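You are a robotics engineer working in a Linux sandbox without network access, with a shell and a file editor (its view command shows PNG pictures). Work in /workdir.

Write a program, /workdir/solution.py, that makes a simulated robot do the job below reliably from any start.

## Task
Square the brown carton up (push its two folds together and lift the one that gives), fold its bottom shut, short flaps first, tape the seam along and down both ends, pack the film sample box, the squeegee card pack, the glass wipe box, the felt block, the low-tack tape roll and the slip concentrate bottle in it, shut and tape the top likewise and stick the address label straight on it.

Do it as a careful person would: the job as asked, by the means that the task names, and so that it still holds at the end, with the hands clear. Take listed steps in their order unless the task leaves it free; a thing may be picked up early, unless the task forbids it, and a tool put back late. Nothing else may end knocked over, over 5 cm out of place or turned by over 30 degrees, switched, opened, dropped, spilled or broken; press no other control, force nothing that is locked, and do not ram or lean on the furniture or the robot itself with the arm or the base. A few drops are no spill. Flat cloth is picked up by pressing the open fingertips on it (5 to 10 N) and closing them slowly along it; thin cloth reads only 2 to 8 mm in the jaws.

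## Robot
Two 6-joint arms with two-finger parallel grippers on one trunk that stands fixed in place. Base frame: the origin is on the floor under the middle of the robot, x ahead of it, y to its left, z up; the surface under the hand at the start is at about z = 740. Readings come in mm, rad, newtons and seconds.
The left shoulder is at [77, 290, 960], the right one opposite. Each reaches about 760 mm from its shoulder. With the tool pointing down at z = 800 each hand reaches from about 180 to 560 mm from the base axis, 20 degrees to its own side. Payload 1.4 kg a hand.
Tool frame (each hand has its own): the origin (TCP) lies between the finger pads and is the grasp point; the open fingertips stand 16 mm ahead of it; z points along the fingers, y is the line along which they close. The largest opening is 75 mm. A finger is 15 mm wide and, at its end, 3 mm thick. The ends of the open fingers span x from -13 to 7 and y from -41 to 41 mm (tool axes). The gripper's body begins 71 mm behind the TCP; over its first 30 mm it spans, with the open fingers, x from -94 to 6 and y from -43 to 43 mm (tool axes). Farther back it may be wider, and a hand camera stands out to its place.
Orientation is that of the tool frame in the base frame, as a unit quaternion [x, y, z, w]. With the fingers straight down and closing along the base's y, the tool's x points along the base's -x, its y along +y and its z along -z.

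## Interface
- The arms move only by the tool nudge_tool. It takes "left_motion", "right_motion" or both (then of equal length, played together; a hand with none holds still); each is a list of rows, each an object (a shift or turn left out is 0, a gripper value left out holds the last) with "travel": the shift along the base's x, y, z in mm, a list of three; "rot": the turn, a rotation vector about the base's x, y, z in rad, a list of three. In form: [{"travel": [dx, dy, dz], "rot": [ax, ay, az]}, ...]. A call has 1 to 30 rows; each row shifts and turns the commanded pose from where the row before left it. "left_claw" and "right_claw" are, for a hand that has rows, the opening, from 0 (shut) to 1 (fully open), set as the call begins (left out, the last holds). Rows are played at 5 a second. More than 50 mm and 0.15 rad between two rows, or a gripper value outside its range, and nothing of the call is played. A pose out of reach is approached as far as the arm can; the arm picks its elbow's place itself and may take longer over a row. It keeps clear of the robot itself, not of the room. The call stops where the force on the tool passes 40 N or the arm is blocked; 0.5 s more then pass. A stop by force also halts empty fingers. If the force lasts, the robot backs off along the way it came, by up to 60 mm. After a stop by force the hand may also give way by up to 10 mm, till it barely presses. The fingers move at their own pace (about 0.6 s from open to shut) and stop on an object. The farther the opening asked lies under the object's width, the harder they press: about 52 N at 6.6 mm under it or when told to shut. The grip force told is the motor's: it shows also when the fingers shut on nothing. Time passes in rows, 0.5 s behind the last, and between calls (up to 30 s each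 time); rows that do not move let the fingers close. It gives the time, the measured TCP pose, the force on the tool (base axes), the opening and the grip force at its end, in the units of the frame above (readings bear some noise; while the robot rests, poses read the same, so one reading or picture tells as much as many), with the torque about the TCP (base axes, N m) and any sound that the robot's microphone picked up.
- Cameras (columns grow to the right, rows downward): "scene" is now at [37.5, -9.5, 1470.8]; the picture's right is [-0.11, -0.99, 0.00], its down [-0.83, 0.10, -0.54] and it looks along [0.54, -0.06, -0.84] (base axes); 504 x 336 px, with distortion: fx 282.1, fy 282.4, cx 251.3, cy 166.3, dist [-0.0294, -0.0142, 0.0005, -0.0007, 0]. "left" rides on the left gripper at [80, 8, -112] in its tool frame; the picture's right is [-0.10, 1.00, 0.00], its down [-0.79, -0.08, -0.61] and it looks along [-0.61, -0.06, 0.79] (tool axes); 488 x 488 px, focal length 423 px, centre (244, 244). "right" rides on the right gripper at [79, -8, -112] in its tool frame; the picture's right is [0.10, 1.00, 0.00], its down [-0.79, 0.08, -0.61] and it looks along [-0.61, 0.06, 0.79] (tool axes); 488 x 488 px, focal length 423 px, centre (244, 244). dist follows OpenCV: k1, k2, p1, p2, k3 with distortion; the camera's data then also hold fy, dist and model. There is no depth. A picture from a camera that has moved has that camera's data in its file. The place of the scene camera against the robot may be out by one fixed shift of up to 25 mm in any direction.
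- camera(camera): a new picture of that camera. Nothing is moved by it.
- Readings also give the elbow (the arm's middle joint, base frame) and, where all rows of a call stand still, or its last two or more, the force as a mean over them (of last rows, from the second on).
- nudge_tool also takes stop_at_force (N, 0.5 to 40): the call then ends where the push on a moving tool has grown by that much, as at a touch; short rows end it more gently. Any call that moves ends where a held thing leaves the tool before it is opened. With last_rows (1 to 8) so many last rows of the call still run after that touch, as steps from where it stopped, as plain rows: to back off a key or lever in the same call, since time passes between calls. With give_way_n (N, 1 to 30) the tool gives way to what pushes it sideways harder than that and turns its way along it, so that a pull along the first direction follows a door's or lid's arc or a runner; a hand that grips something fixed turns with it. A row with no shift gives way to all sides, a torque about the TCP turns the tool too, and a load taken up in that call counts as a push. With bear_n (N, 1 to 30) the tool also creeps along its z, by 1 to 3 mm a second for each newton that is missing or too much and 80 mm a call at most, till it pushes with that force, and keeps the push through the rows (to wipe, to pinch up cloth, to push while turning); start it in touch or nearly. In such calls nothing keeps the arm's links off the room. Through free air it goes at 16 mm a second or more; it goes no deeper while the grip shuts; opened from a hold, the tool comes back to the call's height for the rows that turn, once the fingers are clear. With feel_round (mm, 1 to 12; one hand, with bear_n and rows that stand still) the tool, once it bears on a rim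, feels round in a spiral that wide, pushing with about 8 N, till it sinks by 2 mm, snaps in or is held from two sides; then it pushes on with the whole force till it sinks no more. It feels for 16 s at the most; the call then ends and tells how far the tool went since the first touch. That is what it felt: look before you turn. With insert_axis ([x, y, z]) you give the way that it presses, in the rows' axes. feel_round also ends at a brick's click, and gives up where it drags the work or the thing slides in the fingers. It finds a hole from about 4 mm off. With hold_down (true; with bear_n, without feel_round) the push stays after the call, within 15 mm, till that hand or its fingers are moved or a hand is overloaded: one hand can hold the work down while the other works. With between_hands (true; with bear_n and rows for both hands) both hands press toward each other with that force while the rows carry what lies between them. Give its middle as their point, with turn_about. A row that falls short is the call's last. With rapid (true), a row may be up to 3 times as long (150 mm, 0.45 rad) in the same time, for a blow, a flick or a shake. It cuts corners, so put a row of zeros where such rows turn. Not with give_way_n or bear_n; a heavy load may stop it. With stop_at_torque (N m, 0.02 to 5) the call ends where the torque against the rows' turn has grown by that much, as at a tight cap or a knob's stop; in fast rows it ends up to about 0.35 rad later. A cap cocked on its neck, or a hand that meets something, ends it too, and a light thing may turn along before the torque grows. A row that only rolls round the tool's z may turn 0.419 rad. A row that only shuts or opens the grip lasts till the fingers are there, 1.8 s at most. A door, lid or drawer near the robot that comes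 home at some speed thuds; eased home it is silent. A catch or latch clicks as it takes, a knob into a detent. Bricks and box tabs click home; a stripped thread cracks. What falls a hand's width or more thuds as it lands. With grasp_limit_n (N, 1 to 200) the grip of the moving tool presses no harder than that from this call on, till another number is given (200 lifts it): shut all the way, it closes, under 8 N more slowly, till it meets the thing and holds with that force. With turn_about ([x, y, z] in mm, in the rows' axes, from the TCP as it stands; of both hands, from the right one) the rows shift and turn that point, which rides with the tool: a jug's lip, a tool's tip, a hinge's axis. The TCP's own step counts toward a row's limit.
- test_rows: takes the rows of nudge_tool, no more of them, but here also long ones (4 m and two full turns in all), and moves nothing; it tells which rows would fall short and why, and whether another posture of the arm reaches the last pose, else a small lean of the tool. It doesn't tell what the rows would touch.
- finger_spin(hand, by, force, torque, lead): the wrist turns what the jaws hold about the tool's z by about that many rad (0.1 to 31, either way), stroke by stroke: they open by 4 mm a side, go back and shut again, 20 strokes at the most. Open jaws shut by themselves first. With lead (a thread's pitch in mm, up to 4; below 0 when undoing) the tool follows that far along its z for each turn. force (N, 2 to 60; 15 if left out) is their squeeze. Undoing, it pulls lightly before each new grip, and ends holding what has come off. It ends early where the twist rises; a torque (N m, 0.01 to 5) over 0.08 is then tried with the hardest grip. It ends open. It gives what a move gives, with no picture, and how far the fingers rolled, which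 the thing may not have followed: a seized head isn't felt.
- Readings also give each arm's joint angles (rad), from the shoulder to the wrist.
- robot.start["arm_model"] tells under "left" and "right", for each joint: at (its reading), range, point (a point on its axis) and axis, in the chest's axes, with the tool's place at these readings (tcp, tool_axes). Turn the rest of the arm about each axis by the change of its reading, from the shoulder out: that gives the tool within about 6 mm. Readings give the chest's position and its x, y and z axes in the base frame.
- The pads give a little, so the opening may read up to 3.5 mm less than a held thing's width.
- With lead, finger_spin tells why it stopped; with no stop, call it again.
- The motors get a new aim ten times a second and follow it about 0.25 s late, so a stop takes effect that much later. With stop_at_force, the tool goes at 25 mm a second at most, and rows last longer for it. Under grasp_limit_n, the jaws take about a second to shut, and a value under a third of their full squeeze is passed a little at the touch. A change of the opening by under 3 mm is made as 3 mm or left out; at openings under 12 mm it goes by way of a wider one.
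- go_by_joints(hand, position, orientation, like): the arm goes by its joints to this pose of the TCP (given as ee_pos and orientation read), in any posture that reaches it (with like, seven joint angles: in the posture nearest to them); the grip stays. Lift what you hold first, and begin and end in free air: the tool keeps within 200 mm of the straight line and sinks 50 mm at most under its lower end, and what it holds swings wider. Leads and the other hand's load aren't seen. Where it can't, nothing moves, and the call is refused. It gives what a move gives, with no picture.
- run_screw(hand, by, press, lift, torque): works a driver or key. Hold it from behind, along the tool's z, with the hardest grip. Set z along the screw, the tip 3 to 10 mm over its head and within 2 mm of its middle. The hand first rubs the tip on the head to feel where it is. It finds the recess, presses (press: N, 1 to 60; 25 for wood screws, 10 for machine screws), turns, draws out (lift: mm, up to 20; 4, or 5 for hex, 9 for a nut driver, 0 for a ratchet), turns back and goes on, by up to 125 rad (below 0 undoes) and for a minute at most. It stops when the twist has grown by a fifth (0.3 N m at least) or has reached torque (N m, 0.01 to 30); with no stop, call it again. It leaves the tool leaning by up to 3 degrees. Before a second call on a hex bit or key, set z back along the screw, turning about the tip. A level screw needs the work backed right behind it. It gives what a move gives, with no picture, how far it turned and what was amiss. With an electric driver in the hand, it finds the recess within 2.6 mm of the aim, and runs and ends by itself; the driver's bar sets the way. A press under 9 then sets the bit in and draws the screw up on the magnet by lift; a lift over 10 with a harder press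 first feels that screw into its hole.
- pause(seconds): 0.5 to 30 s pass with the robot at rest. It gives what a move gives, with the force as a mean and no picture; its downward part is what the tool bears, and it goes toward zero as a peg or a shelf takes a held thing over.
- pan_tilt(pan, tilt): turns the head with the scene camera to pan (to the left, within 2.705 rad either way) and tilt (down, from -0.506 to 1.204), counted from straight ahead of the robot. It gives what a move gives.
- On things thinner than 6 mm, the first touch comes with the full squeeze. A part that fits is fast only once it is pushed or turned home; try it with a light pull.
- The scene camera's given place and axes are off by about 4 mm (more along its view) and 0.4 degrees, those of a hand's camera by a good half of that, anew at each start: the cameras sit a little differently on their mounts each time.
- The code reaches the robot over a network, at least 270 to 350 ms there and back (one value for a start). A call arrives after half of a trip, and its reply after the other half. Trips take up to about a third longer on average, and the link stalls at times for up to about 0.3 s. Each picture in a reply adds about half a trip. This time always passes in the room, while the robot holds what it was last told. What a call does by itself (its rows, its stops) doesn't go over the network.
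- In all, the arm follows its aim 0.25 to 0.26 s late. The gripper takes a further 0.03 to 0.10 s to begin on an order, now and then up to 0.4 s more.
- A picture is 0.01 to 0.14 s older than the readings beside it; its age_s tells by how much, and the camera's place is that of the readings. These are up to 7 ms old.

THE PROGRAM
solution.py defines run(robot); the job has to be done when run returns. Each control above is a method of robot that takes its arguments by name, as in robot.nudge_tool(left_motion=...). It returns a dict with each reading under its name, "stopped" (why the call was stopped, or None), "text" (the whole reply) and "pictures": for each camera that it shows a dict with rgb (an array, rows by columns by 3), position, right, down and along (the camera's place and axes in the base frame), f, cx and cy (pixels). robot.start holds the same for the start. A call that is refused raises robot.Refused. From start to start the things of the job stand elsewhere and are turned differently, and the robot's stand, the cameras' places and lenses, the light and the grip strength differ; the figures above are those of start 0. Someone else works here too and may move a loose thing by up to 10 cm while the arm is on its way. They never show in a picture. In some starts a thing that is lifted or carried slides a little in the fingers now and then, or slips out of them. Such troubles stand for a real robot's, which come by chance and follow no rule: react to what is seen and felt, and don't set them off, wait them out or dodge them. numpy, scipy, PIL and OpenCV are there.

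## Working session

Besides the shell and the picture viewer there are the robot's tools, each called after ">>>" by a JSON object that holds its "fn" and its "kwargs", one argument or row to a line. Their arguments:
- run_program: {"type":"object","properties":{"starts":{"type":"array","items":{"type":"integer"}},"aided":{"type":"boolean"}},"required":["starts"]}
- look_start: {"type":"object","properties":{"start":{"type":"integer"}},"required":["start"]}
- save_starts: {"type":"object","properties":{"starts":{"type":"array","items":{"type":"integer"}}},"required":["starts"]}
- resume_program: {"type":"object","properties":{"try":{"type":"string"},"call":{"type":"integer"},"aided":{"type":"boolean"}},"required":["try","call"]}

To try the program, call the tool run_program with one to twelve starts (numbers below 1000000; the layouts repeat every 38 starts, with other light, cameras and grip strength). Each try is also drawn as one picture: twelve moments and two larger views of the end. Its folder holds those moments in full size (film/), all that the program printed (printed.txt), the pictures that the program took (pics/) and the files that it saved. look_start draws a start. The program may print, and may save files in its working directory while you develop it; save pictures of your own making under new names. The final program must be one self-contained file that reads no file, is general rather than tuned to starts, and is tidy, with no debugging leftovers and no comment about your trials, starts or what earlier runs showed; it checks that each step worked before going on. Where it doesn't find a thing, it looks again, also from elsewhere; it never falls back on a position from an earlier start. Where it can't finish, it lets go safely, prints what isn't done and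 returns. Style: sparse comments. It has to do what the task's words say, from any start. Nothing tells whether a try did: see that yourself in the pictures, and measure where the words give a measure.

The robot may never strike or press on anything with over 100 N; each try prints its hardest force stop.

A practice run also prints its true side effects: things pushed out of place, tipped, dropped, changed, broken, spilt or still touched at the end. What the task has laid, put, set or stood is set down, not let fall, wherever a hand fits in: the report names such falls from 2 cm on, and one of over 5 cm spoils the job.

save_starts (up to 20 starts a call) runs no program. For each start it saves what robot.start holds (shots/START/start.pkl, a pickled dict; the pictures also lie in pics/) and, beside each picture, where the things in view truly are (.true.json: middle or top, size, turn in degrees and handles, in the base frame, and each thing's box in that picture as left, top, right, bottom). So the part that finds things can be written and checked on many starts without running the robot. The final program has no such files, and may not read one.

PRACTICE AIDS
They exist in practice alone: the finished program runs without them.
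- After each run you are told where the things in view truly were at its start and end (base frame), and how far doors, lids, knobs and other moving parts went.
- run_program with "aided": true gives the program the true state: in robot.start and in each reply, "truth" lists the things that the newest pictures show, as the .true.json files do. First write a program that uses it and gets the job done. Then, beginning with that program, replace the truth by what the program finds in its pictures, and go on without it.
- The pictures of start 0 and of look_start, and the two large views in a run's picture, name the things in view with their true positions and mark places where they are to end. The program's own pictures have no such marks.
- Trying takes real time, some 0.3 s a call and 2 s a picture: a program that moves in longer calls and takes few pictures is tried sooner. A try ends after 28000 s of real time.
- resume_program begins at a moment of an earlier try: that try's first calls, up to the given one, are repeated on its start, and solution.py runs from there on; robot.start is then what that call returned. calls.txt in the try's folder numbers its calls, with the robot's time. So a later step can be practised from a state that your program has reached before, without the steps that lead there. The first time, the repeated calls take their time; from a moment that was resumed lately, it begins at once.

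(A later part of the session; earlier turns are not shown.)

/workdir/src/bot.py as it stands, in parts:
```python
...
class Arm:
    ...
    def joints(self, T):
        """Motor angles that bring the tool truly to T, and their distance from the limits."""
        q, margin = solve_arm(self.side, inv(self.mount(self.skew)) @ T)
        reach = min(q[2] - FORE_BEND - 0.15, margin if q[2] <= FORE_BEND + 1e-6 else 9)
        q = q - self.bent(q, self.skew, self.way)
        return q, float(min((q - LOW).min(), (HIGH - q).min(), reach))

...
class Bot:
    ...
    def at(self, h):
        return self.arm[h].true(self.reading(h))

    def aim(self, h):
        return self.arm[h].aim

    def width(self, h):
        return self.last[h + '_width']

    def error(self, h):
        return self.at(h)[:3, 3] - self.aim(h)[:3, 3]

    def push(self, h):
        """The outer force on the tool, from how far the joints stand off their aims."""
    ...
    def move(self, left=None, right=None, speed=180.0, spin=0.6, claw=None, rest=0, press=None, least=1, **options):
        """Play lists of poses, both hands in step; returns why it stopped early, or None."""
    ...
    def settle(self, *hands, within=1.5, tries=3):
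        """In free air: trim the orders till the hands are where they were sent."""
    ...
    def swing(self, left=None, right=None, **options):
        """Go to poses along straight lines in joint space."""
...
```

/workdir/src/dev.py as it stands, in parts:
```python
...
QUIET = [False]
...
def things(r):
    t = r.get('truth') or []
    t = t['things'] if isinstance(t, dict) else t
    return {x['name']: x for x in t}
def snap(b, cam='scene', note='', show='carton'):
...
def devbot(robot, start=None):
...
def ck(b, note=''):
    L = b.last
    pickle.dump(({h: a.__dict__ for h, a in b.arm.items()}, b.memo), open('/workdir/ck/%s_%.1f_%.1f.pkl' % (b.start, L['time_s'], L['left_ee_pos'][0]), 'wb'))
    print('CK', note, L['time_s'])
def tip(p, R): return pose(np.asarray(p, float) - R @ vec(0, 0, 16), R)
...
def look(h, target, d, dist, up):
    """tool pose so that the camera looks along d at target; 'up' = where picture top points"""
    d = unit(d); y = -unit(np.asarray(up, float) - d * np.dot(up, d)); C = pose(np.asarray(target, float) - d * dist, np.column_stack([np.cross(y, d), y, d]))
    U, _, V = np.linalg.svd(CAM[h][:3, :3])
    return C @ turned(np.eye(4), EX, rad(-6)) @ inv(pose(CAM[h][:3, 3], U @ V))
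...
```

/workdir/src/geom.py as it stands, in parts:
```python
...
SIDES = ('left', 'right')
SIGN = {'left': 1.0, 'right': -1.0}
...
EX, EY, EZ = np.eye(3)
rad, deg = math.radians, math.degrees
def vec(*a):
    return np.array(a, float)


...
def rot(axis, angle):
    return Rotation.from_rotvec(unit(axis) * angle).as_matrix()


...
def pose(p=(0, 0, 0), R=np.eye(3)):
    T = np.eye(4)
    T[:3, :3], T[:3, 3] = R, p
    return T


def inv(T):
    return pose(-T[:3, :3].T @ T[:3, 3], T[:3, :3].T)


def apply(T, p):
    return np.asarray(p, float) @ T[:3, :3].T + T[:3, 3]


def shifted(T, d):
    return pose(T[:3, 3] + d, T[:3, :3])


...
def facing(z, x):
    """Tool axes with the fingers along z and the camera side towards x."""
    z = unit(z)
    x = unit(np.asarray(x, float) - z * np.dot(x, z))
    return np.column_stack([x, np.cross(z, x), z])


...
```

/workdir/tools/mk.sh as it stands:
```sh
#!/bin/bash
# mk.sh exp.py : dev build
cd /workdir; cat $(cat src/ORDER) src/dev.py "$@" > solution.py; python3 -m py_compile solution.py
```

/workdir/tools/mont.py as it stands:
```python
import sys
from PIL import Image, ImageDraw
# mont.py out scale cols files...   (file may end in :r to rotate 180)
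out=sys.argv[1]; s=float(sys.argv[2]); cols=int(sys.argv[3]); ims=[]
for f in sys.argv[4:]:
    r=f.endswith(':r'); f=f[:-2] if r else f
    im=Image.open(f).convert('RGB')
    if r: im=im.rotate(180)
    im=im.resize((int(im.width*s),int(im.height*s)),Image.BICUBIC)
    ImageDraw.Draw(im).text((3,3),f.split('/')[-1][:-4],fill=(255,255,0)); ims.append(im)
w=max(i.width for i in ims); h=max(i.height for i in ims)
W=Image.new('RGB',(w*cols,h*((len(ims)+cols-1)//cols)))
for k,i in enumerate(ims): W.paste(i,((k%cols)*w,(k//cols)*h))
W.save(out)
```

>>> {"fn": "run_program", "kwargs": {
  "starts": [15],
  "aided": true
}}

```text
start 15: the program ran to its end; ended at 53 s after 34 calls; force stops 0; side effects: kit gun is still touched; picture: runs/014_start15/film.png
truly, at the start (base frame, mm): brown carton middle [445.0, 35.0, 742.0], turned -90.0 degrees; film sample box middle [599.0, 401.0, 758.0], turned -113.0 degrees; brown carton inside top [400.0, 35.0, 818.0], turned -90.0 degrees; squeegee card pack middle [481.0, 327.0, 749.0], turned 11.0 degrees; glass wipe box middle [629.0, 127.0, 754.0], turned 49.0 degrees; felt block middle [365.0, 252.0, 752.0], turned 155.0 degrees; low-tack tape roll middle [314.0, 398.0, 749.0], turned 112.0 degrees; slip concentrate bottle middle [697.0, 279.0, 775.0], turned -142.0 degrees; brown carton left bottom flap middle [360.0, 70.0, 748.0], turned to 0.0 degrees (shut 90.0, open 0.0); brown carton back bottom flap middle [356.0, -115.0, 751.0], turned to 0.0 degrees (shut 90.0, open 0.0); brown carton front bottom flap middle [356.0, 35.0, 742.0], turned to 0.0 degrees (shut 90.0, open 0.0); brown carton left wall middle [445.0, 70.0, 748.0], turned to 2.0 degrees (shut 90.0, open 0.0); brown carton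 back wall middle [445.0, -115.0, 751.0], turned to 178.0 degrees (shut 90.0, open 0.0); brown carton left top flap middle [530.0, 70.0, 748.0], turned to 0.0 degrees (shut 90.0, open 0.0); brown carton front top flap middle [534.0, 35.0, 742.0], turned to 0.0 degrees (shut 90.0, open 0.0); brown carton back top flap middle [534.0, -115.0, 751.0], turned to 0.0 degrees (shut 90.0, open 0.0)
truly, at the end (base frame, mm): brown carton middle [445.0, 35.0, 742.0], turned -90.0 degrees; film sample box middle [599.0, 401.0, 758.0], turned -113.0 degrees; brown carton inside top [400.0, 35.0, 818.0], turned -90.0 degrees; squeegee card pack middle [481.0, 327.0, 749.0], turned 11.0 degrees; glass wipe box middle [629.0, 127.0, 754.0], turned 49.0 degrees; felt block middle [365.0, 252.0, 752.0], turned 155.0 degrees; low-tack tape roll middle [314.0, 398.0, 749.0], turned 112.0 degrees; slip concentrate bottle middle [697.0, 279.0, 775.0], turned -142.0 degrees; address label middle [630.0, -285.0, 815.0], turned -90.0 degrees; red tape gun middle [441.0, -451.0, 825.0], turned 50.0 degrees; label feeder middle [656.0, -285.0, 777.0], turned -90.0 degrees; brown carton back wall middle [445.0, -115.0, 751.0], turned to 178.0 degrees (shut 90.0, open 0.0); brown carton back bottom flap middle [356.0, -115.0, 751.0], turned to 0.0 degrees (shut 90.0, open 0.0); brown carton back top flap middle [534.0, -115.0, 751.0], turned to 0.0 degrees (shut 90.0, open 0.0)
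truly, parts that move: brown carton left bottom flap turns from 90 (shut) to 0 (open) degrees: 0 at the start, 0 to 0 on the way, 0 at the end; brown carton back bottom flap turns from 90 (shut) to 0 (open) degrees: 0 at the start, 0 to 0 on the way, 0 at the end; brown carton front bottom flap turns from 90 (shut) to 0 (open) degrees: 0 at the start, 0 to 0 on the way, 0 at the end; brown carton left wall turns from 90 (shut) to 0 (open) degrees: 2 at the start, 2 to 2 on the way, 2 at the end; brown carton back wall turns from 90 (shut) to 0 (open) degrees: 178 at the start, 178 to 178 on the way, 178 at the end; brown carton left top flap turns from 90 (shut) to 0 (open) degrees: 0 at the start, 0 to 0 on the way, 0 at the end; brown carton front top flap turns from 90 (shut) to 0 (open) degrees: 0 at the start, 0 to 0 on the way, 0 at the end; brown carton back top flap turns from 90 (shut) to 0 (open) degrees: 0 at the start, 0 to 0 on the way, 0 at the end
.656, 0.0, 1.723, 0.778, 1.606, -0.321]
right_elbow: [234.0, -350.1, 1169.0]
right joints allow a turn about the tool's z of: [2.443, -1.745]
chest position: [0.2, -0.1, 959.8]
chest axes: [[1.0, 0.0, -0.0001], [0.0, 1.0, 0.0001], [0.0001, -0.0001, 1.0]]
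head pan, tilt: [0.255, 0.881]
SNAP right  wall 10 red tape gun [459, -394, 795] y2 t3
  [29.1] r p[ 411 -517  793] e[-2.  -0.9  0.5] r[0 0 0] F[-0.4 -0.6  0.1] w21.8
SNAP right  wall 12 red tape gun [440, -450, 799] y51 t1
  [31.1] r p[ 413 -518  764] e[-0.9 -1.7  1.5] r[0 0 0] F[-0.1 -0.8  0. ] w21.8
  [32.6] r p[ 413 -518  764] e[-0.7 -2.   1.1] r[ 0  0 -1] F[-0.  -0.9 -0.5] w21.8
red tape gun [440, -451, 770] y51 t1
  [35.3] r p[ 413 -518  765] e[-0.2 -1.5  1.5] r[ 0  0 -1] F[-0.  -0.7 -0.1] w55.0
red tape gun [440, -451, 769] y51 t0
  [36.5] r p[ 415 -518  833] e[ 2.  -1.3  0.5] r[0 0 0] F[-0.2 -0.3  0.3] w55.0
SNAP right  wall 15 red tape gun [440, -451, 769] y51 t0
  [40.6] r p[ 385 -482  831] e[-0.2 -0.4 -1.6] r[0 0 0] F[-0.4 -0.2 -1.2] w55.0
  [44.0] r p[ 423 -501  832] e[-0.1  0.4 -1.2] r[0 0 0] F[ 0.2 -0.1 -1.6] w55.0
SNAP right  wall 18 red tape gun [440, -451, 769] y51 t0
  [46.2] r p[ 424 -502  765] e[ 1.  -0.7  2.3] r[0 0 0] F[-0.2 -0.2 -0.1] w55.0
  [47.2] r p[ 424 -502  763] e[ 0.2 -0.2  0.5] r[0 0 0] F[ 0.1 -0.3 -0.1] w55.0
  [49.5] r p[ 423 -502  763] e[ 0.  -0.3  0.1] r[0 0 0] F[ 0.2 -0.4 -0.4] w21.8
  [51.9] r p[ 424 -503  819] e[ 0.3 -0.9 -4.2] r[1 1 0] F[-0.3  0.1 -0.8] w21.8
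time_s: 51.9
left_ee_pos: [195.3, 484.4, 1003.2]
left_orientation: [-0.025, 1.0, 0.016, -0.009]
left_contact_force: [0.9, 0.5, 0.9]
left_mean force: [1.27, 0.91, 0.5]
left_ft_torque: [0.07, -0.02, 0.02]
left_width: 0.0
left_grasp_force: 40.0
left_joint angles: [-0.782, -0.058, 0.0, 1.792, 1.396, 1.607, -0.731]
left_elbow: [64.0, 303.1, 1223.9]
right_ee_pos: [419.3, -507.2, 821.8]
right_orientation: [0.905, 0.426, -0.005, 0.015]
right_contact_force: [0.8, 0.5, -5.3]
right_mean force: [1.2, -0.43, -6.78]
right_ft_torque: [-0.29, 0.05, -0.01]
right_width: 21.8
right_grasp_force: 53.0
right_joint angles: [-0.62, 0.637, 0.0, 1.621, 0.862, 1.595, 1.642]
right_elbow: [204.1, -402.7, 1172.0]
right joints allow a turn about the tool's z of: [0.349, -3.84]
chest position: [0.2, -0.2, 959.8]
chest axes: [[1.0, 0.0, -0.0001], [0.0, 1.0, 0.0001], [0.0001, -0.0001, 1.0]]
head pan, tilt: [0.255, 0.881]
SNAP right  wall 21 red tape gun [441, -451, 825] y50 t1
SNAP scene  wall 22 red tape gun [441, -451, 825] y50 t1
CK gun 51.9
```

```bash
cd /workdir; cat >> src/dev.py <<'E'
def gunpose(B, s, z, lam):
    x = vec(-math.sin(lam), 0, -math.cos(lam)); y = vec(-math.cos(lam), 0, math.sin(lam)); R = np.column_stack([x, y, np.cross(x, y)])
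    return B @ pose(vec(s, 0, z) - R @ vec(142, -50, 0), R)
def extra(b):
    return [l for l in b.last['text'].split('\n') if not any(l.startswith(k) for k in ('time_s', 'left_', 'right_', 'chest', 'head pan', 'left joints', 'right joints'))]
E
cat > exp/g3.py <<'E'
def run(robot):
    b=devbot(robot,15); Fl=b.memo['Fl']; A=b.arm['right']; QUIET[0]=True
    A.load=(4.3,apply(inv(Fl),(20,0,0))); A.contact=apply(inv(Fl),(142,-50,0))
    B=pose((440,-120,752),rot(EZ,rad(100)))
    def P(s,z,l): return gunpose(B,s,z+12,rad(l))@Fl
    def rep(n):
        c=apply(inv(B)@b.at('right'),A.contact); g=[x for k,x in things(b.last).items() if 'gun' in k or k=='brown carton' or 'ape' in k and 'roll' not in k]
        print(n,'roller',c,'F',b.push('right'),'read',b.last['right_contact_force'],'w',b.width('right'),[(x['name'][-8:],x['centre'],x['yaw'],x['tilt']) for x in g],extra(b))
    RL=facing([0.15,-0.45,-0.9],EY)
    b.move(right=shifted(b.aim('right'),(0,0,150)))
    b.swing(right=P(-60,60,10),left=tip((520,125,800),RL),speed=150,spin=0.6); b.settle(*SIDES)
    b.move(left=tip((520,125,748),RL),speed=50); b.move(press={'left':(0,0,-15)},least=3)
    r=snap(b,show='gun'); r=snap(b,'left',show='gun'); print(list(things(r)))
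    b.move(right=P(-60,8,10),speed=50); b.settle('right'); rep('above'); ck(b,'above')
    b.move(right=P(-60,0,10),speed=20); rep('touch')
    b.move(press={'right':(0,0,-6)},least=4); rep('press')
    snap(b,'left',show='xx')
    for s in (-40,-20,10,40,70):
        b.move(right=P(s,0,10),speed=30); rep(s)
    snap(b,'left',show='xx'); r=snap(b,show='xx'); print(list(things(r)))
    ck(b,'drawn')
    b.move(press={'right':(0,0,0)},least=3)
    for z in (10,30):
        b.move(right=P(70+z,z,10),speed=30); rep(z)
    snap(b,'left',show='xx')
    for l in (-10,-25,-40,-55):
        b.move(right=P(100,35,l),speed=60); rep(l)
        snap(b,'left',show='xx')
    snap(b)
E
tools/mk.sh exp/g3.py; tail -3 runs/014_start15/calls.txt
```

```text
32 51.9 s nudge_tool
33 52.2 s camera
34 52.7 s camera
```

>>> {"fn": "resume_program", "kwargs": {
  "try": "runs/014_start15",
  "call": 32,
  "aided": true
}}

```text
start 15: the program ran to its end; ended at 99 s after 34 calls; force stops 0; side effects: kit carton left top is still touched; kit gun is still touched; picture: runs/015_start15/film.png
truly, at the start (base frame, mm): brown carton middle [445.0, 35.0, 742.0], turned -90.0 degrees; film sample box middle [599.0, 401.0, 758.0], turned -113.0 degrees; brown carton inside top [400.0, 35.0, 818.0], turned -90.0 degrees; squeegee card pack middle [481.0, 327.0, 749.0], turned 11.0 degrees; glass wipe box middle [629.0, 127.0, 754.0], turned 49.0 degrees; felt block middle [365.0, 252.0, 752.0], turned 155.0 degrees; low-tack tape roll middle [314.0, 398.0, 749.0], turned 112.0 degrees; slip concentrate bottle middle [697.0, 279.0, 775.0], turned -142.0 degrees; brown carton left bottom flap middle [360.0, 70.0, 748.0], turned to 0.0 degrees (shut 90.0, open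 0.0); brown carton back bottom flap middle [356.0, -115.0, 751.0], turned to 0.0 degrees (shut 90.0, open 0.0); brown carton front bottom flap middle [356.0, 35.0, 742.0], turned to 0.0 degrees (shut 90.0, open 0.0); brown carton left wall middle [445.0, 70.0, 748.0], turned to 2.0 degrees (shut 90.0, open 0.0); brown carton back wall middle [445.0, -115.0, 751.0], turned to 178.0 degrees (shut 90.0, open 0.0); brown carton left top flap middle [530.0, 70.0, 748.0], turned to 0.0 degrees (shut 90.0, open 0.0); brown carton front top flap middle [534.0, 35.0, 742.0], turned to 0.0 degrees (shut 90.0, open 0.0); brown carton back top flap middle [534.0, -115.0, 751.0], turned to 0.0 degrees (shut 90.0, open 0.0)
truly, at the end (base frame, mm): brown carton middle [445.0, 35.0, 742.0], turned -90.0 degrees; film sample box middle [599.0, 401.0, 758.0], turned -113.0 degrees; brown carton inside top [401.0, 35.0, 818.0], turned -90.0 degrees; squeegee card pack middle [481.0, 327.0, 749.0], turned 11.0 degrees; glass wipe box middle [629.0, 127.0, 754.0], turned 49.0 degrees; felt block middle [365.0, 252.0, 752.0], turned 155.0 degrees; low-tack tape roll middle [314.0, 398.0, 749.0], turned 112.0 degrees; address label middle [630.0, -285.0, 815.0], turned -90.0 degrees; brown carton left top flap middle [530.0, 70.0, 748.0], turned to 0.2 degrees (shut 90.0, open 0.0); red tape gun middle [457.0, -166.0, 832.0], turned 106.0 degrees; brown carton left wall middle [445.0, 70.0, 748.0], turned to 2.0 degrees (shut 90.0, open 0.0); brown carton front top flap middle [534.0, 35.0, 742.0], turned to 0.1 degrees (shut 90.0, open 0.0); brown carton back wall middle [445.0, -115.0, 751.0], turned to 178.0 degrees (shut 90.0, open 0.0); brown carton back top flap middle [534.0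, -115.0, 751.0], turned to 0.0 degrees (shut 90.0, open 0.0); brown carton left bottom flap middle [360.0, 70.0, 748.0], turned to 0.0 degrees (shut 90.0, open 0.0); brown carton front bottom flap middle [356.0, 35.0, 742.0], turned to 0.0 degrees (shut 90.0, open 0.0)
truly, parts that move: brown carton left bottom flap turns from 90 (shut) to 0 (open) degrees: 0 at the start, 0 to 0 on the way, 0 at the end; brown carton back bottom flap turns from 90 (shut) to 0 (open) degrees: 0 at the start, 0 to 0 on the way, 0 at the end; brown carton front bottom flap turns from 90 (shut) to 0 (open) degrees: 0 at the start, 0 to 0 on the way, 0 at the end; brown carton left wall turns from 90 (shut) to 0 (open) degrees: 2 at the start, 2 to 2 on the way, 2 at the end; brown carton back wall turns from 90 (shut) to 0 (open) degrees: 178 at the start, 178 to 178 on the way, 178 at the end; brown carton left top flap turns from 90 (shut) to 0 (open) degrees: 0 at the start, 0 to 0.4 on the way, 0.2 at the end; brown carton front top flap turns from 90 (shut) to 0 (open) degrees: 0 at the start, 0 to 0.1 on the way, 0.1 at the end; brown carton back top flap turns from 90 (shut) to 0 (open) degrees: 0 at the start, 0 to 0 on the way, 0 at the end
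n', [445.0, 35.0, 742.0], -90.0, 0), ('tape gun', [448.0, -164.0, 913.0], -76.0, 91)] []
10 roller [ 6.2 -2.7 16. ] F [ 0.2 -0.5  5.9] read [-1.6, -4.1, 3.7] w 21.8 [('n carton', [445.0, 35.0, 742.0], -90.0, 0), ('tape gun', [443.0, -135.0, 913.0], -77.0, 91)] []
40 roller [36.7 -3.6 15.9] F [ 0.9 -0.4  5.2] read [-1.7, -2.5, 3.3] w 21.8 [('n carton', [445.0, 35.0, 742.0], -90.0, 0), ('tape gun', [439.0, -105.0, 913.0], -77.0, 91)] []
70 roller [65.8 -4.9 15.9] F [ 1.6 -0.5  5.7] read [-1.3, -3.7, 4.2] w 21.8 [('n carton', [445.0, 35.0, 742.0], -90.0, 0), ('tape gun', [434.0, -76.0, 913.0], -75.0, 91)] []
SNAP left  wall 36 
SNAP scene  wall 36 
['brown carton', 'film sample box', 'brown carton inside', 'squeegee card pack', 'glass wipe box', 'felt block', 'low-tack tape roll', 'address label', 'brown carton left top flap', 'red tape gun', 'brown carton left wall', 'brown carton front top flap', 'brown carton left bottom flap', 'brown carton front bottom flap', 'brown carton back wall', 'brown carton back bottom flap']
CK drawn 83.1
10 roller [81.1 -2.5 22.3] F [ 1.4  0.1 -0.4] read [0.8, -0.5, -7.7] w 21.8 [('n carton', [445.0, 35.0, 742.0], -90.0, 0), ('tape gun', [432.0, -59.0, 922.0], -72.0, 91)] []
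30 roller [102.   -1.   41.3] F [ 1.5  0.4 -1.5] read [1.0, 0.1, -8.0] w 21.8 [('n carton', [445.0, 35.0, 742.0], -90.0, 0), ('tape gun', [428.0, -39.0, 941.0], -74.0, 91)] []
SNAP left  wall 39 
-10 roller [102.5   1.6  46.2] F [-0.7 -0.2  0.5] read [2.6, 3.7, -5.7] w 21.8 [('n carton', [445.0, 35.0, 742.0], -90.0, 0), ('tape gun', [435.0, -86.0, 930.0], 96.0, 91)] []
SNAP left  wall 41 
-25 roller [102.   -0.2  47. ] F [-1.5 -1.3  1.7] read [-0.9, 0.8, 1.8] w 21.8 [('n carton', [445.0, 35.0, 742.0], -90.0, 0), ('tape gun', [442.0, -118.0, 908.0], 98.0, 91)] []
SNAP left  wall 43 
  !! margin right -0.11 [0.35, 0.37, 2.81, -1.65, 1.77, 0.7]
-40 roller [100.5  28.3  13.5] F [-1.6 -2.4  3.7] read [1.3, 0.7, 3.7] w 21.8 [('n carton', [445.0, 35.0, 742.0], -90.0, 0), ('tape gun', [431.0, -147.0, 843.0], 110.0, 82)] []
SNAP left  wall 44 
  !! margin right -0.45 [0.2, 0.72, 2.79, -1.98, 1.62, 0.97]
-55 roller [101.7 -12.4  52.1] F [-0.4 -5.   9.7] read [3.6, -3.7, 27.3] w 21.8 [('n carton', [445.0, 35.0, 742.0], -90.0, 0), ('tape gun', [457.0, -166.0, 833.0], 106.0, 78)] []
SNAP left  wall 46 
SNAP scene  wall 47 brown carton [445, 35, 742] y-90 t0; left T 0; left wall 2 c[445, 70, 748]; front T 0; back wall 178 c[445, -115, 751]; back T 0; left B 0; front B 0
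```

```bash
cd /workdir; head -12 runs/015_start15/printed.txt | cut -c1-260; ls runs/015_start15/pics/*.png; python3 tools/mont.py v/a.png 0.9 4 $(ls runs/015_start15/pics/*.png | sed 's/left.png/left.png:r/')
```

```text
SNAP scene  wall 26 red tape gun [456, -198, 975] y-73 t91
SNAP left  wall 27 red tape gun [456, -198, 975] y-73 t91
['brown carton', 'film sample box', 'brown carton inside', 'squeegee card pack', 'glass wipe box', 'felt block', 'address label', 'brown carton left top flap', 'red tape gun', 'brown carton left wall', 'brown carton front top flap', 'brown carton left bottom f
above roller [-58.9   1.4  19.1] F [-1.1 -0.1  0.3] read [0.9, -0.8, -0.9] w 21.8 [('n carton', [445.0, 35.0, 742.0], -90.0, 0), ('tape gun', [455.0, -198.0, 920.0], -76.0, 91)] []
CK above 70.9
touch roller [-58.2  -0.3  12.2] F [-0.2  0.  -0.3] read [1.6, -0.3, 0.2] w 21.8 [('n carton', [445.0, 35.0, 742.0], -90.0, 0), ('tape gun', [456.0, -198.0, 913.0], -74.0, 91)] []
press roller [-56.2  -4.9  15.9] F [1.  0.2 5.2] read [0.4, 0.9, 5.3] w 21.8 [('n carton', [445.0, 35.0, 742.0], -90.0, 0), ('tape gun', [456.0, -198.0, 913.0], -74.0, 91)] []
SNAP left  wall 30 
-40 roller [-43.9  -4.6  16.1] F [ 1.  -0.5  5.5] read [-2.0, -2.9, 4.3] w 21.8 [('n carton', [445.0, 35.0, 742.0], -90.0, 0), ('tape gun', [453.0, -184.0, 913.0], -76.0, 91)] []
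-20 roller [-23.3  -3.2  15.9] F [-1.1 -0.7  7.3] read [-3.1, -4.1, 6.6] w 21.8 [('n carton', [445.0, 35.0, 742.0], -90.0, 0), ('tape gun', [448.0, -164.0, 913.0], -76.0, 91)] []
10 roller [ 6.2 -2.7 16. ] F [ 0.2 -0.5  5.9] read [-1.6, -4.1, 3.7] w 21.8 [('n carton', [445.0, 35.0, 742.0], -90.0, 0), ('tape gun', [443.0, -135.0, 913.0], -77.0, 91)] []
40 roller [36.7 -3.6 15.9] F [ 0.9 -0.4  5.2] read [-1.7, -2.5, 3.3] w 21.8 [('n carton', [445.0, 35.0, 742.0], -90.0, 0), ('tape gun', [439.0, -105.0, 913.0], -77.0, 91)] []
runs/015_start15/pics/052_scene.png
runs/015_start15/pics/053_left.png
runs/015_start15/pics/058_left.png
runs/015_start15/pics/065_left.png
runs/015_start15/pics/066_scene.png
runs/015_start15/pics/070_left.png
runs/015_start15/pics/073_left.png
runs/015_start15/pics/075_left.png
runs/015_start15/pics/078_left.png
runs/015_start15/pics/080_left.png
runs/015_start15/pics/081_scene.png
```

View /workdir/v/a.png

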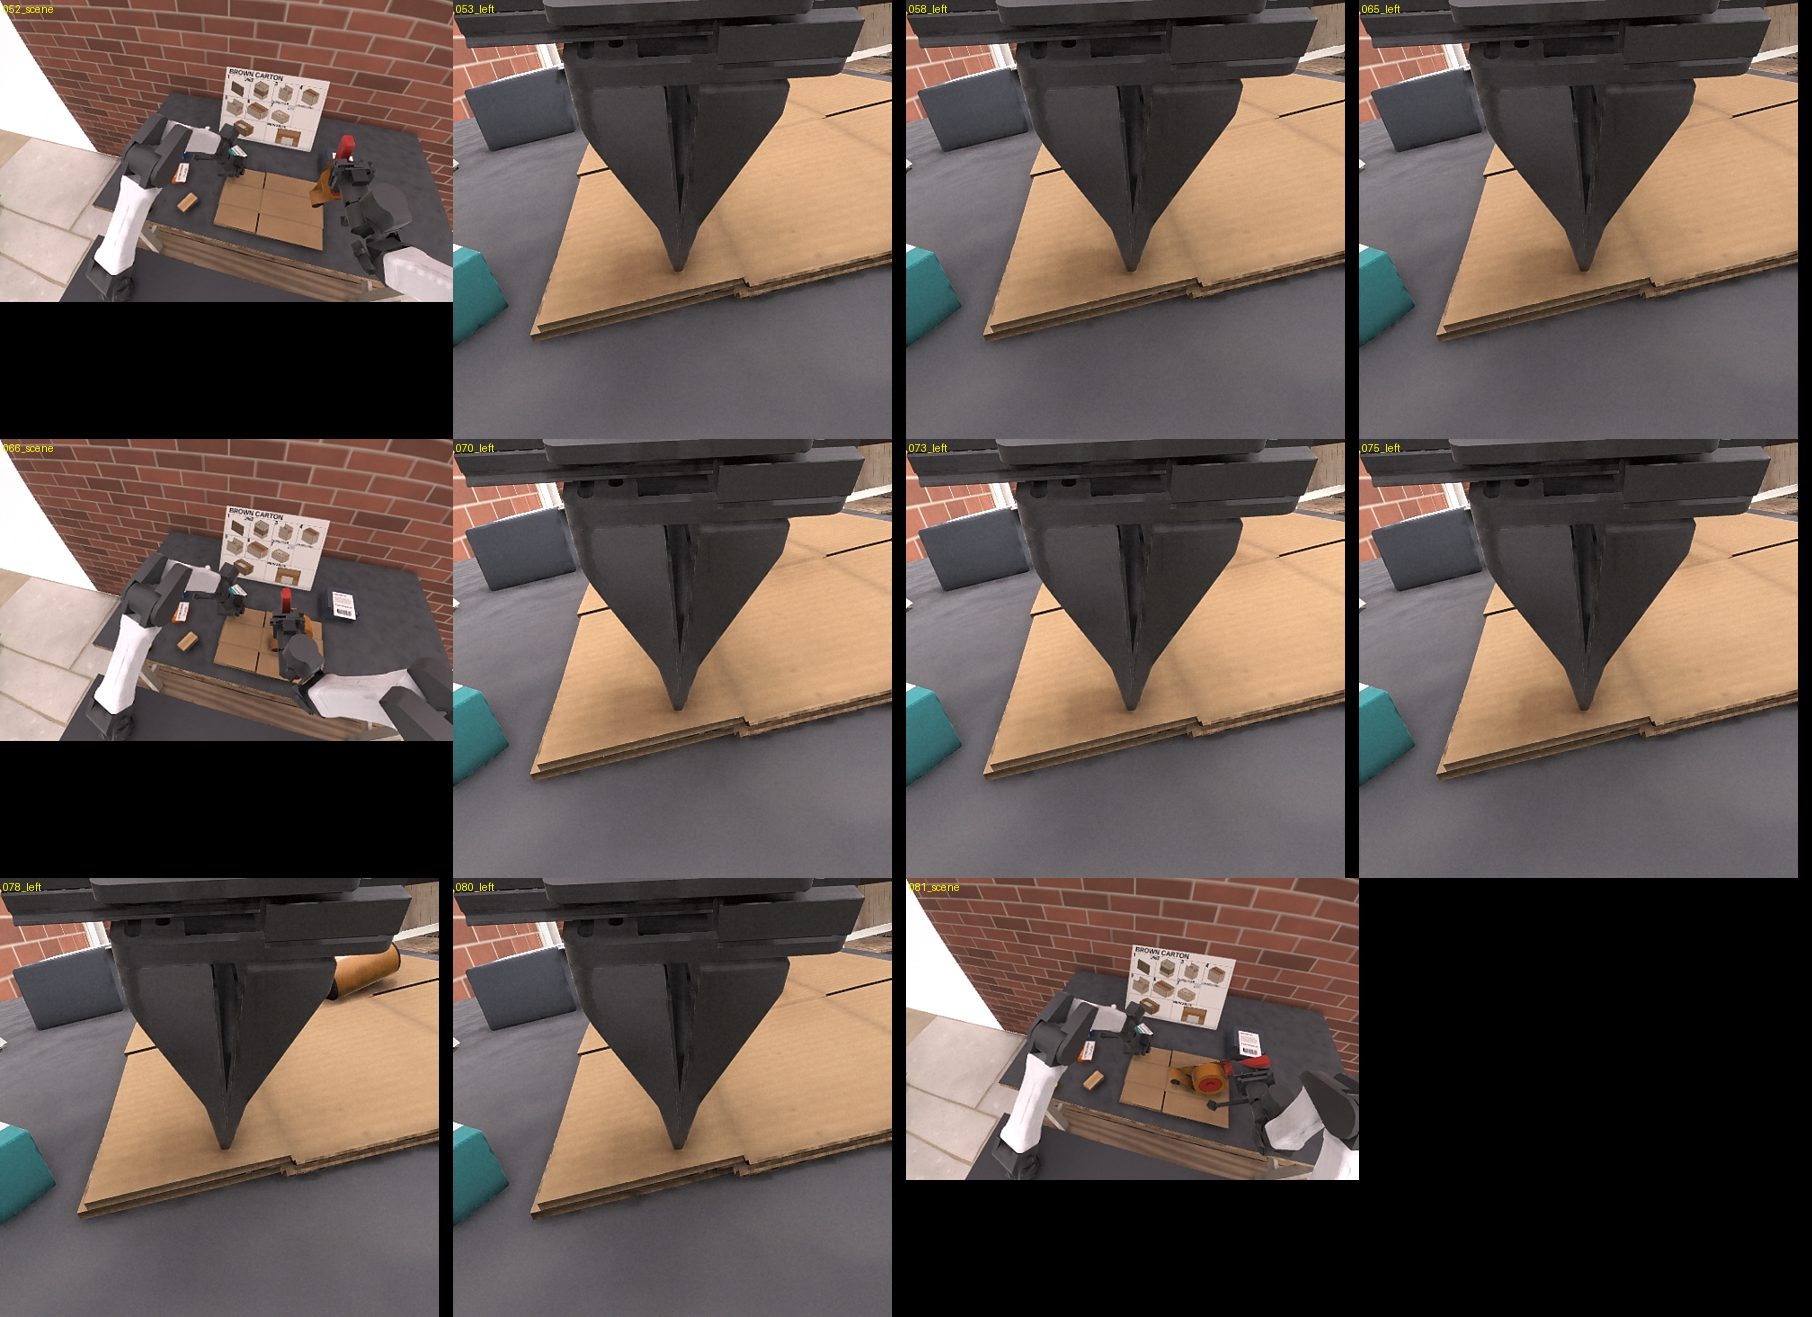

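```bash
cd /workdir; grep -n "70.9" runs/015_start15/calls.txt; cat > exp/g4.py <<'E'
def run(robot):
    b=devbot(robot,15); Fl=b.memo['Fl']; A=b.arm['right']; QUIET[0]=True
    B=pose((440,-120,752),rot(EZ,rad(100)))
    def P(s,z,l): return gunpose(B,s,z+12,rad(l))@Fl
    def rep(n):
        c=apply(inv(B)@b.at('right'),A.contact); g=[x for k,x in things(b.last).items() if 'gun' in k or k=='brown carton' or 'ape' in k and 'roll' not in k]
        print(n,'roller',c,'F',b.push('right'),'w',b.width('right'),[(x['centre'],x['yaw'],x['tilt']) for x in g],extra(b))
    b.move(press={'left':(0,0,0)},least=2); b.move(left=shifted(b.aim('left'),(0,0,100)),claw={'left':75})
    T=look('left',(440,-130,760),(-0.35,-0.8,-0.35),300,(0,0,-1)); print(T[:3,3],b.arm['left'].joints(T))
    T=look('left',(440,-130,790),(0.1,-0.8,-0.45),330,(0,0,-1)); print(T[:3,3],b.arm['left'].joints(T))
    for up in ((0,0,-1),(1,0,0),(-1,0,0)):
        T=look('left',(440,-150,760),(-0.2,-0.8,-0.45),330,up); print(T[:3,3],b.arm['left'].joints(T))
        if b.arm['left'].joints(T)[1]>0.05: break
    b.swing(left=T); snap(b,'left',show='xx')
    for l,f in ((10,14),(40,10),(65,10),(-20,10)):
        b.move(right=P(-60,15,l),speed=80); b.move(right=P(-60,0,l),speed=20)
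        b.move(press={'right':(0,0,-f)},least=4,rest=5); rep(('press',l,f))
        b.move(right=P(-20,0,l),speed=20); rep('rolled')
        b.move(press={'right':(0,0,0)},least=3); b.move(right=P(-20,25,l),speed=30); rep('lifted')
        snap(b,'left',show='xx')
    snap(b)
E
tools/mk.sh exp/g4.py
```

```text
43:43 70.9 s nudge_tool
```

>>> {"fn": "resume_program", "kwargs": {
  "try": "runs/015_start15",
  "call": 43,
  "aided": true
}}

```text
start 15: the program ran to its end; ended at 135 s after 33 calls; force stops 1, the hardest at 40 N; side effects: kit gun is still touched; picture: runs/016_start15/film.png
truly, at the start (base frame, mm): brown carton middle [445.0, 35.0, 742.0], turned -90.0 degrees; film sample box middle [599.0, 401.0, 758.0], turned -113.0 degrees; brown carton inside top [400.0, 35.0, 818.0], turned -90.0 degrees; squeegee card pack middle [481.0, 327.0, 749.0], turned 11.0 degrees; glass wipe box middle [629.0, 127.0, 754.0], turned 49.0 degrees; felt block middle [365.0, 252.0, 752.0], turned 155.0 degrees; low-tack tape roll middle [314.0, 398.0, 749.0], turned 112.0 degrees; slip concentrate bottle middle [697.0, 279.0, 775.0], turned -142.0 degrees; brown carton left bottom flap middle [360.0, 70.0, 748.0], turned to 0.0 degrees (shut 90.0, open 0.0); brown carton back bottom flap middle [356.0, -115.0, 751.0], turned to 0.0 degrees (shut 90.0, open 0.0); brown carton front bottom flap middle [356.0, 35.0, 742.0], turned to 0.0 degrees (shut 90.0, open 0.0); brown carton left wall middle [445.0, 70.0, 748.0], turned to 2.0 degrees (shut 90.0, open 0.0); brown carton back wall middle [445.0, -115.0, 751.0], turned to 178.0 degrees (shut 90.0, open 0.0); brown carton left top flap middle [530.0, 70.0, 748.0], turned to 0.0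 degrees (shut 90.0, open 0.0); brown carton front top flap middle [534.0, 35.0, 742.0], turned to 0.0 degrees (shut 90.0, open 0.0); brown carton back top flap middle [534.0, -115.0, 751.0], turned to 0.0 degrees (shut 90.0, open 0.0)
truly, at the end (base frame, mm): film sample box middle [599.0, 401.0, 758.0], turned -113.0 degrees; brown carton inside top [397.0, 32.0, 818.0], turned -89.0 degrees; glass wipe box middle [629.0, 127.0, 754.0], turned 49.0 degrees; felt block middle [365.0, 252.0, 752.0], turned 155.0 degrees; low-tack tape roll middle [314.0, 398.0, 749.0], turned 112.0 degrees; address label middle [630.0, -285.0, 815.0], turned -90.0 degrees; red tape gun middle [452.0, -227.0, 896.0], turned 111.0 degrees; brown carton left wall middle [441.0, 68.0, 748.0], turned to 2.0 degrees (shut 90.0, open 0.0); brown carton front top flap middle [530.0, 35.0, 742.0], turned to 0.0 degrees (shut 90.0, open 0.0); brown carton left top flap middle [526.0, 70.0, 748.0], turned to 0.4 degrees (shut 90.0, open 0.0); brown carton left bottom flap middle [356.0, 66.0, 748.0], turned to 0.0 degrees (shut 90.0, open 0.0); brown carton front bottom flap middle [353.0, 31.0, 742.0], turned to 0.0 degrees (shut 90.0, open 0.0); brown carton back wall middle [445.0, -117.0, 751.0], turned to 178.0 degrees (shut 90.0, open 0.0); brown carton back top flap middle [534.0, -115.0, 751.0], turned to 0.0 degrees (shut 90.0, open 0.0); brown carton back bottom flap middle [356.0, -119.0, 751.0], turned to 0.0 degrees (shut 90.0, open 0.0); label feeder middle [656.0, -285.0, 777.0], turned -90.0 degrees
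truly, parts that move: brown carton left bottom flap turns from 90 (shut) to 0 (open) degrees: 0 at the start, 0 to 0 on the way, 0 at the end; brown carton back bottom flap turns from 90 (shut) to 0 (open) degrees: 0 at the start, 0 to 0 on the way, 0 at the end; brown carton front bottom flap turns from 90 (shut) to 0 (open) degrees: 0 at the start, 0 to 0 on the way, 0 at the end; brown carton left wall turns from 90 (shut) to 0 (open) degrees: 2 at the start, 2 to 2 on the way, 2 at the end; brown carton back wall turns from 90 (shut) to 0 (open) degrees: 178 at the start, 178 to 178 on the way, 178 at the end; brown carton left top flap turns from 90 (shut) to 0 (open) degrees: 0 at the start, 0 to 0.4 on the way, 0.4 at the end; brown carton front top flap turns from 90 (shut) to 0 (open) degrees: 0 at the start, 0 to 0.1 on the way, 0 at the end; brown carton back top flap turns from 90 (shut) to 0 (open) degrees: 0 at the start, 0 to 0 on the way, 0 at the end
] F [-4.1  3.3  9.2] w 21.8 [([438.0, -84.0, 885.0], -85.0, 94)] []
  !! margin right -0.07 [1.01, 0.84, 2.31, -1.6, 2.43, -1.12]
   >> [110.3] right hand out of reach, approached as far as the arm can: row 10 (row 10: the arm would meet the robot's body; short by 4.0 mm and 0.0 rad)
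rolled roller [-40.9  11.9  10.4] F [-0.4  1.2  3.5] w 21.8 [([431.0, -78.0, 884.0], -89.0, 94)] ["right hand out of reach, approached as far as the arm can: row 10 (row 10: the arm would meet the robot's body; short by 4.0 mm and 0.0 rad)"]
  !! margin right -0.06 [1.02, 0.82, 2.18, -1.59, 2.63, -1.06]
  !! margin right -0.06 [1.02, 0.82, 2.18, -1.59, 2.63, -1.06]
lifted roller [-37.7  16.   24.9] F [-1.1 -1.4 -4.5] w 21.8 [([427.0, -69.0, 891.0], -89.0, 92)] []
SNAP left  wall 32 
  !! margin right -0.01 [0.71, 0.4, 2.67, -1.55, 2.12, -0.43]
   >> [116.3] right hand out of reach, approached as far as the arm can: row 4 (row 4: joint 4 at its end (1 is at the shoulder); short by 9.0 mm and 0.035 rad)
  !! margin right -0.12 [0.68, 0.46, 2.69, -1.66, 2.09, -0.42]
   >> [120.2] right hand out of reach, approached as far as the arm can: row 15 (row 15: joint 4 at its end (1 is at the shoulder); short by 5.0 mm and 0.017 rad)
  !! margin right -0.07 [0.85, 0.55, 2.55, -1.6, 2.1, -0.79]
('press', -20, 10) roller [-35.4 -31.8   6.1] F [2.6 0.3 8. ] w 22.2 [([450.0, -99.0, 896.0], -70.0, 91)] []
  !! margin right -0.1 [0.62, 0.43, 2.73, -1.63, 1.94, -0.35]
   >> [128.4] stops so far: 1, the hardest at 40 N / stopped in row 23 (right hand): the force on the tool passed its limit at 40 N (the readings are from after the stop); the commanded pose is now the measured one
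rolled roller [-52.9 -42.2   5.3] F [-0.   0.   4.1] w 21.8 [([475.0, -164.0, 911.0], -67.0, 91)] ['stops so far: 1, the hardest at 40 N', 'stopped in row 23 (right hand): the force on the tool passed its limit at 40 N (the readings are from after the stop); the commanded pose is now the measured one']
  !! margin right -0.06 [0.51, 0.35, 2.69, -1.59, 1.73, -0.38]
   >> [129.8] stops so far: 1, the hardest at 40 N
  !! margin right -0.06 [0.51, 0.35, 2.69, -1.59, 1.73, -0.38]
   >> [134.2] stops so far: 1, the hardest at 40 N
lifted roller [-7.4  6.4 31. ] F [-3.  -1.3  5.7] w 21.8 [([452.0, -227.0, 896.0], 111.0, 87)] ['stops so far: 1, the hardest at 40 N']
SNAP left  wall 43 
SNAP scene  wall 43 left wall 2 c[441, 68, 748]; front T 0; left T 0; left B 0; front B 0; back wall 178 c[445, -117, 751]; back T 0; back B 0
```

```bash
cd /workdir; cat > tools/last.sh <<'E'
#!/bin/bash
# last.sh scale cols [glob] : montage of the newest run's pictures -> v/a.png
cd /workdir; R=$(ls -d runs/* | tail -1); python3 tools/mont.py v/a.png $1 $2 $(ls $R/pics/${3:-*}.png | grep -v '/000_'); echo $R
E
chmod +x tools/last.sh; tools/last.sh 0.9 3
```

```text
runs/016_start15
```

View /workdir/v/a.png

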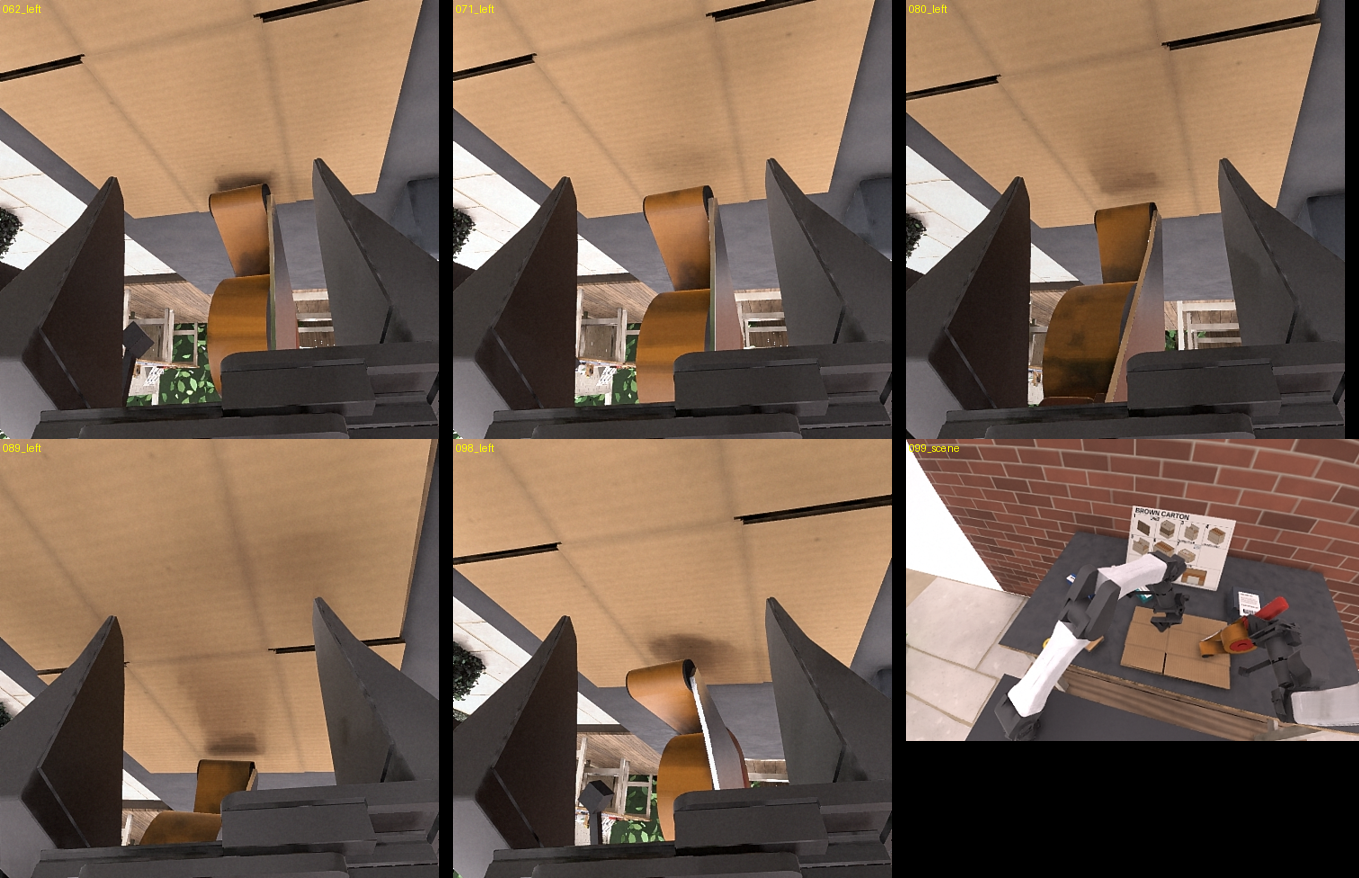

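```bash
cd /workdir
cat >> src/dev.py <<'E'
def box_true(r):
    """box frame: x to right wall, z to top, y to front wall; shear angle"""
    T = things(r); w = [x['now'] for n, x in T.items() if n.endswith(('left wall', 'right wall'))] + [180 - x['now'] for n, x in T.items() if n.endswith('back wall')]
    th = rad(np.mean(w)) if w else rad(90); c, s = 75 * math.cos(th), 75 * math.sin(th)
    M = dict(front=(-c, s + 1.75), back=(c, -s - 1.75), left=(-111.75, 0), right=(111.75, 0)); P = []; Q = []
    for n, x in T.items():
        k = n.split()[2:]
        if n == 'brown carton': P.append((*M['front'], 0)); Q.append(x['centre'])
        elif n.startswith('brown') and k[-1] == 'wall': P.append((*M[k[0]], 0)); Q.append(x['centre'])
        elif n.startswith('brown') and k[-1] == 'flap':
            P.append((*M[k[0]], (50.5 if k[0] in ('front', 'back') else 46.8) * (1 if k[1] == 'top' else -1))); Q.append(x['pivot'])
    if len(P) < 3: return None, th
    P, Q = np.array(P), np.array(Q); U, S, V = np.linalg.svd((Q - Q.mean(0)).T @ (P - P.mean(0)))
    R = U @ np.diag([1, 1, np.linalg.det(U @ V)]) @ V
    return pose(Q.mean(0) - R @ P.mean(0), R), th
def boxline(b, r=None):
    r = r or b.last; B, th = box_true(r)
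    f = ' '.join('%s%s%d' % (n.split()[2][0].upper(), n.split()[3][0], x['now']) for n, x in sorted(things(r).items(), key=lambda a: a[0].split()[::-1]) if n.endswith('flap'))
    if B is None: return 'nobox ' + f
    return 'box %s yaw%.0f z%s sh%.0f %s' % (B[:3, 3].round().astype(int), deg(math.atan2(B[1, 0], B[0, 0])), ('%.2f %.2f %.2f' % tuple(B[:3, 2])), deg(th), f)
def state(b, note=''):
    print(note, '%.0fs' % b.last['time_s'], boxline(b), '|', ' '.join('%s e%s F%s' % (h[0], b.error(h).round().astype(int), b.push(h).round().astype(int)) for h in SIDES), b.last['stopped'] or '')
def scene(b):
    r = b.robot.camera(camera='scene'); b.last = {**b.last, 'truth': r.get('truth')}; return r
E
cat > exp/t1.py <<'E'
def clasp(c,u,a,beta,gap):
    """u: box long direction to the left; a: pitch of lean"""
    f=np.cross(u,EZ); d=f*math.sin(a)+EZ*math.cos(a)
    return {h:tip(c+SIGN[h]*u*(113.5+gap),facing(-SIGN[h]*u*math.cos(beta)+d*math.sin(beta),SIGN[h]*u)) for h in SIDES}
def run(robot):
    b=devbot(robot,15); QUIET[0]=True
    r=scene(b); B,th=box_true(r); state(b,'start')
    u=-B[:3,0]; c=B[:3,3]+15*EZ; be=rad(33)
    b.move(left=shifted(b.aim('left'),(0,40,10)),right=shifted(b.aim('right'),(0,-40,10)))
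    b.move(left=shifted(b.aim('left'),(0,0,140)))
    P=clasp(c+60*EZ,u,rad(135),be,50); print([b.arm[h].joints(P[h]) for h in SIDES])
    b.swing(**P,claw={h:60 for h in SIDES})
    b.move(**clasp(c,u,rad(135),be,20)); b.settle(*SIDES); state(b,'near')
    b.move(**clasp(c,u,rad(135),be,1),speed=25); state(b,'touch')
    b.move(press={h:-SIGN[h]*u*10 for h in SIDES},least=5); scene(b); state(b,'press')
    goal=vec(400,-30,740+126+3); off=vec(15,0,0)
    b.move(**clasp(c+70*EZ,u,rad(135),be,1),speed=60); state(b,'up')
    for t in (0.33,0.66,1):
        p=c+70*EZ+(goal+off+25*EZ-c-70*EZ)*t
        ps=[clasp(p0,u,rad(135+90*tt),be,1) for tt in np.linspace(t-0.33,t,5)[1:] for p0 in [c+70*EZ+(goal+off+25*EZ-c-70*EZ)*tt]]
        b.move(**{h:[p[h] for p in ps] for h in SIDES},speed=80,spin=0.4); state(b,t)
    scene(b)
    b.move(**clasp(goal+off-3*EZ,u,rad(225),be,1),speed=30); state(b,'down')
    b.move(press={h:(0,0,0) for h in SIDES},least=5); state(b,'eased')
    b.move(**clasp(goal+off,u,rad(225),be,30),speed=40); scene(b); state(b,'free')
    b.move(**clasp(goal+off+vec(0,0,120),u,rad(190),be,70)); ck(b); scene(b); state(b)
E
tools/mk.sh exp/t1.py
```

```text
(no output)
```

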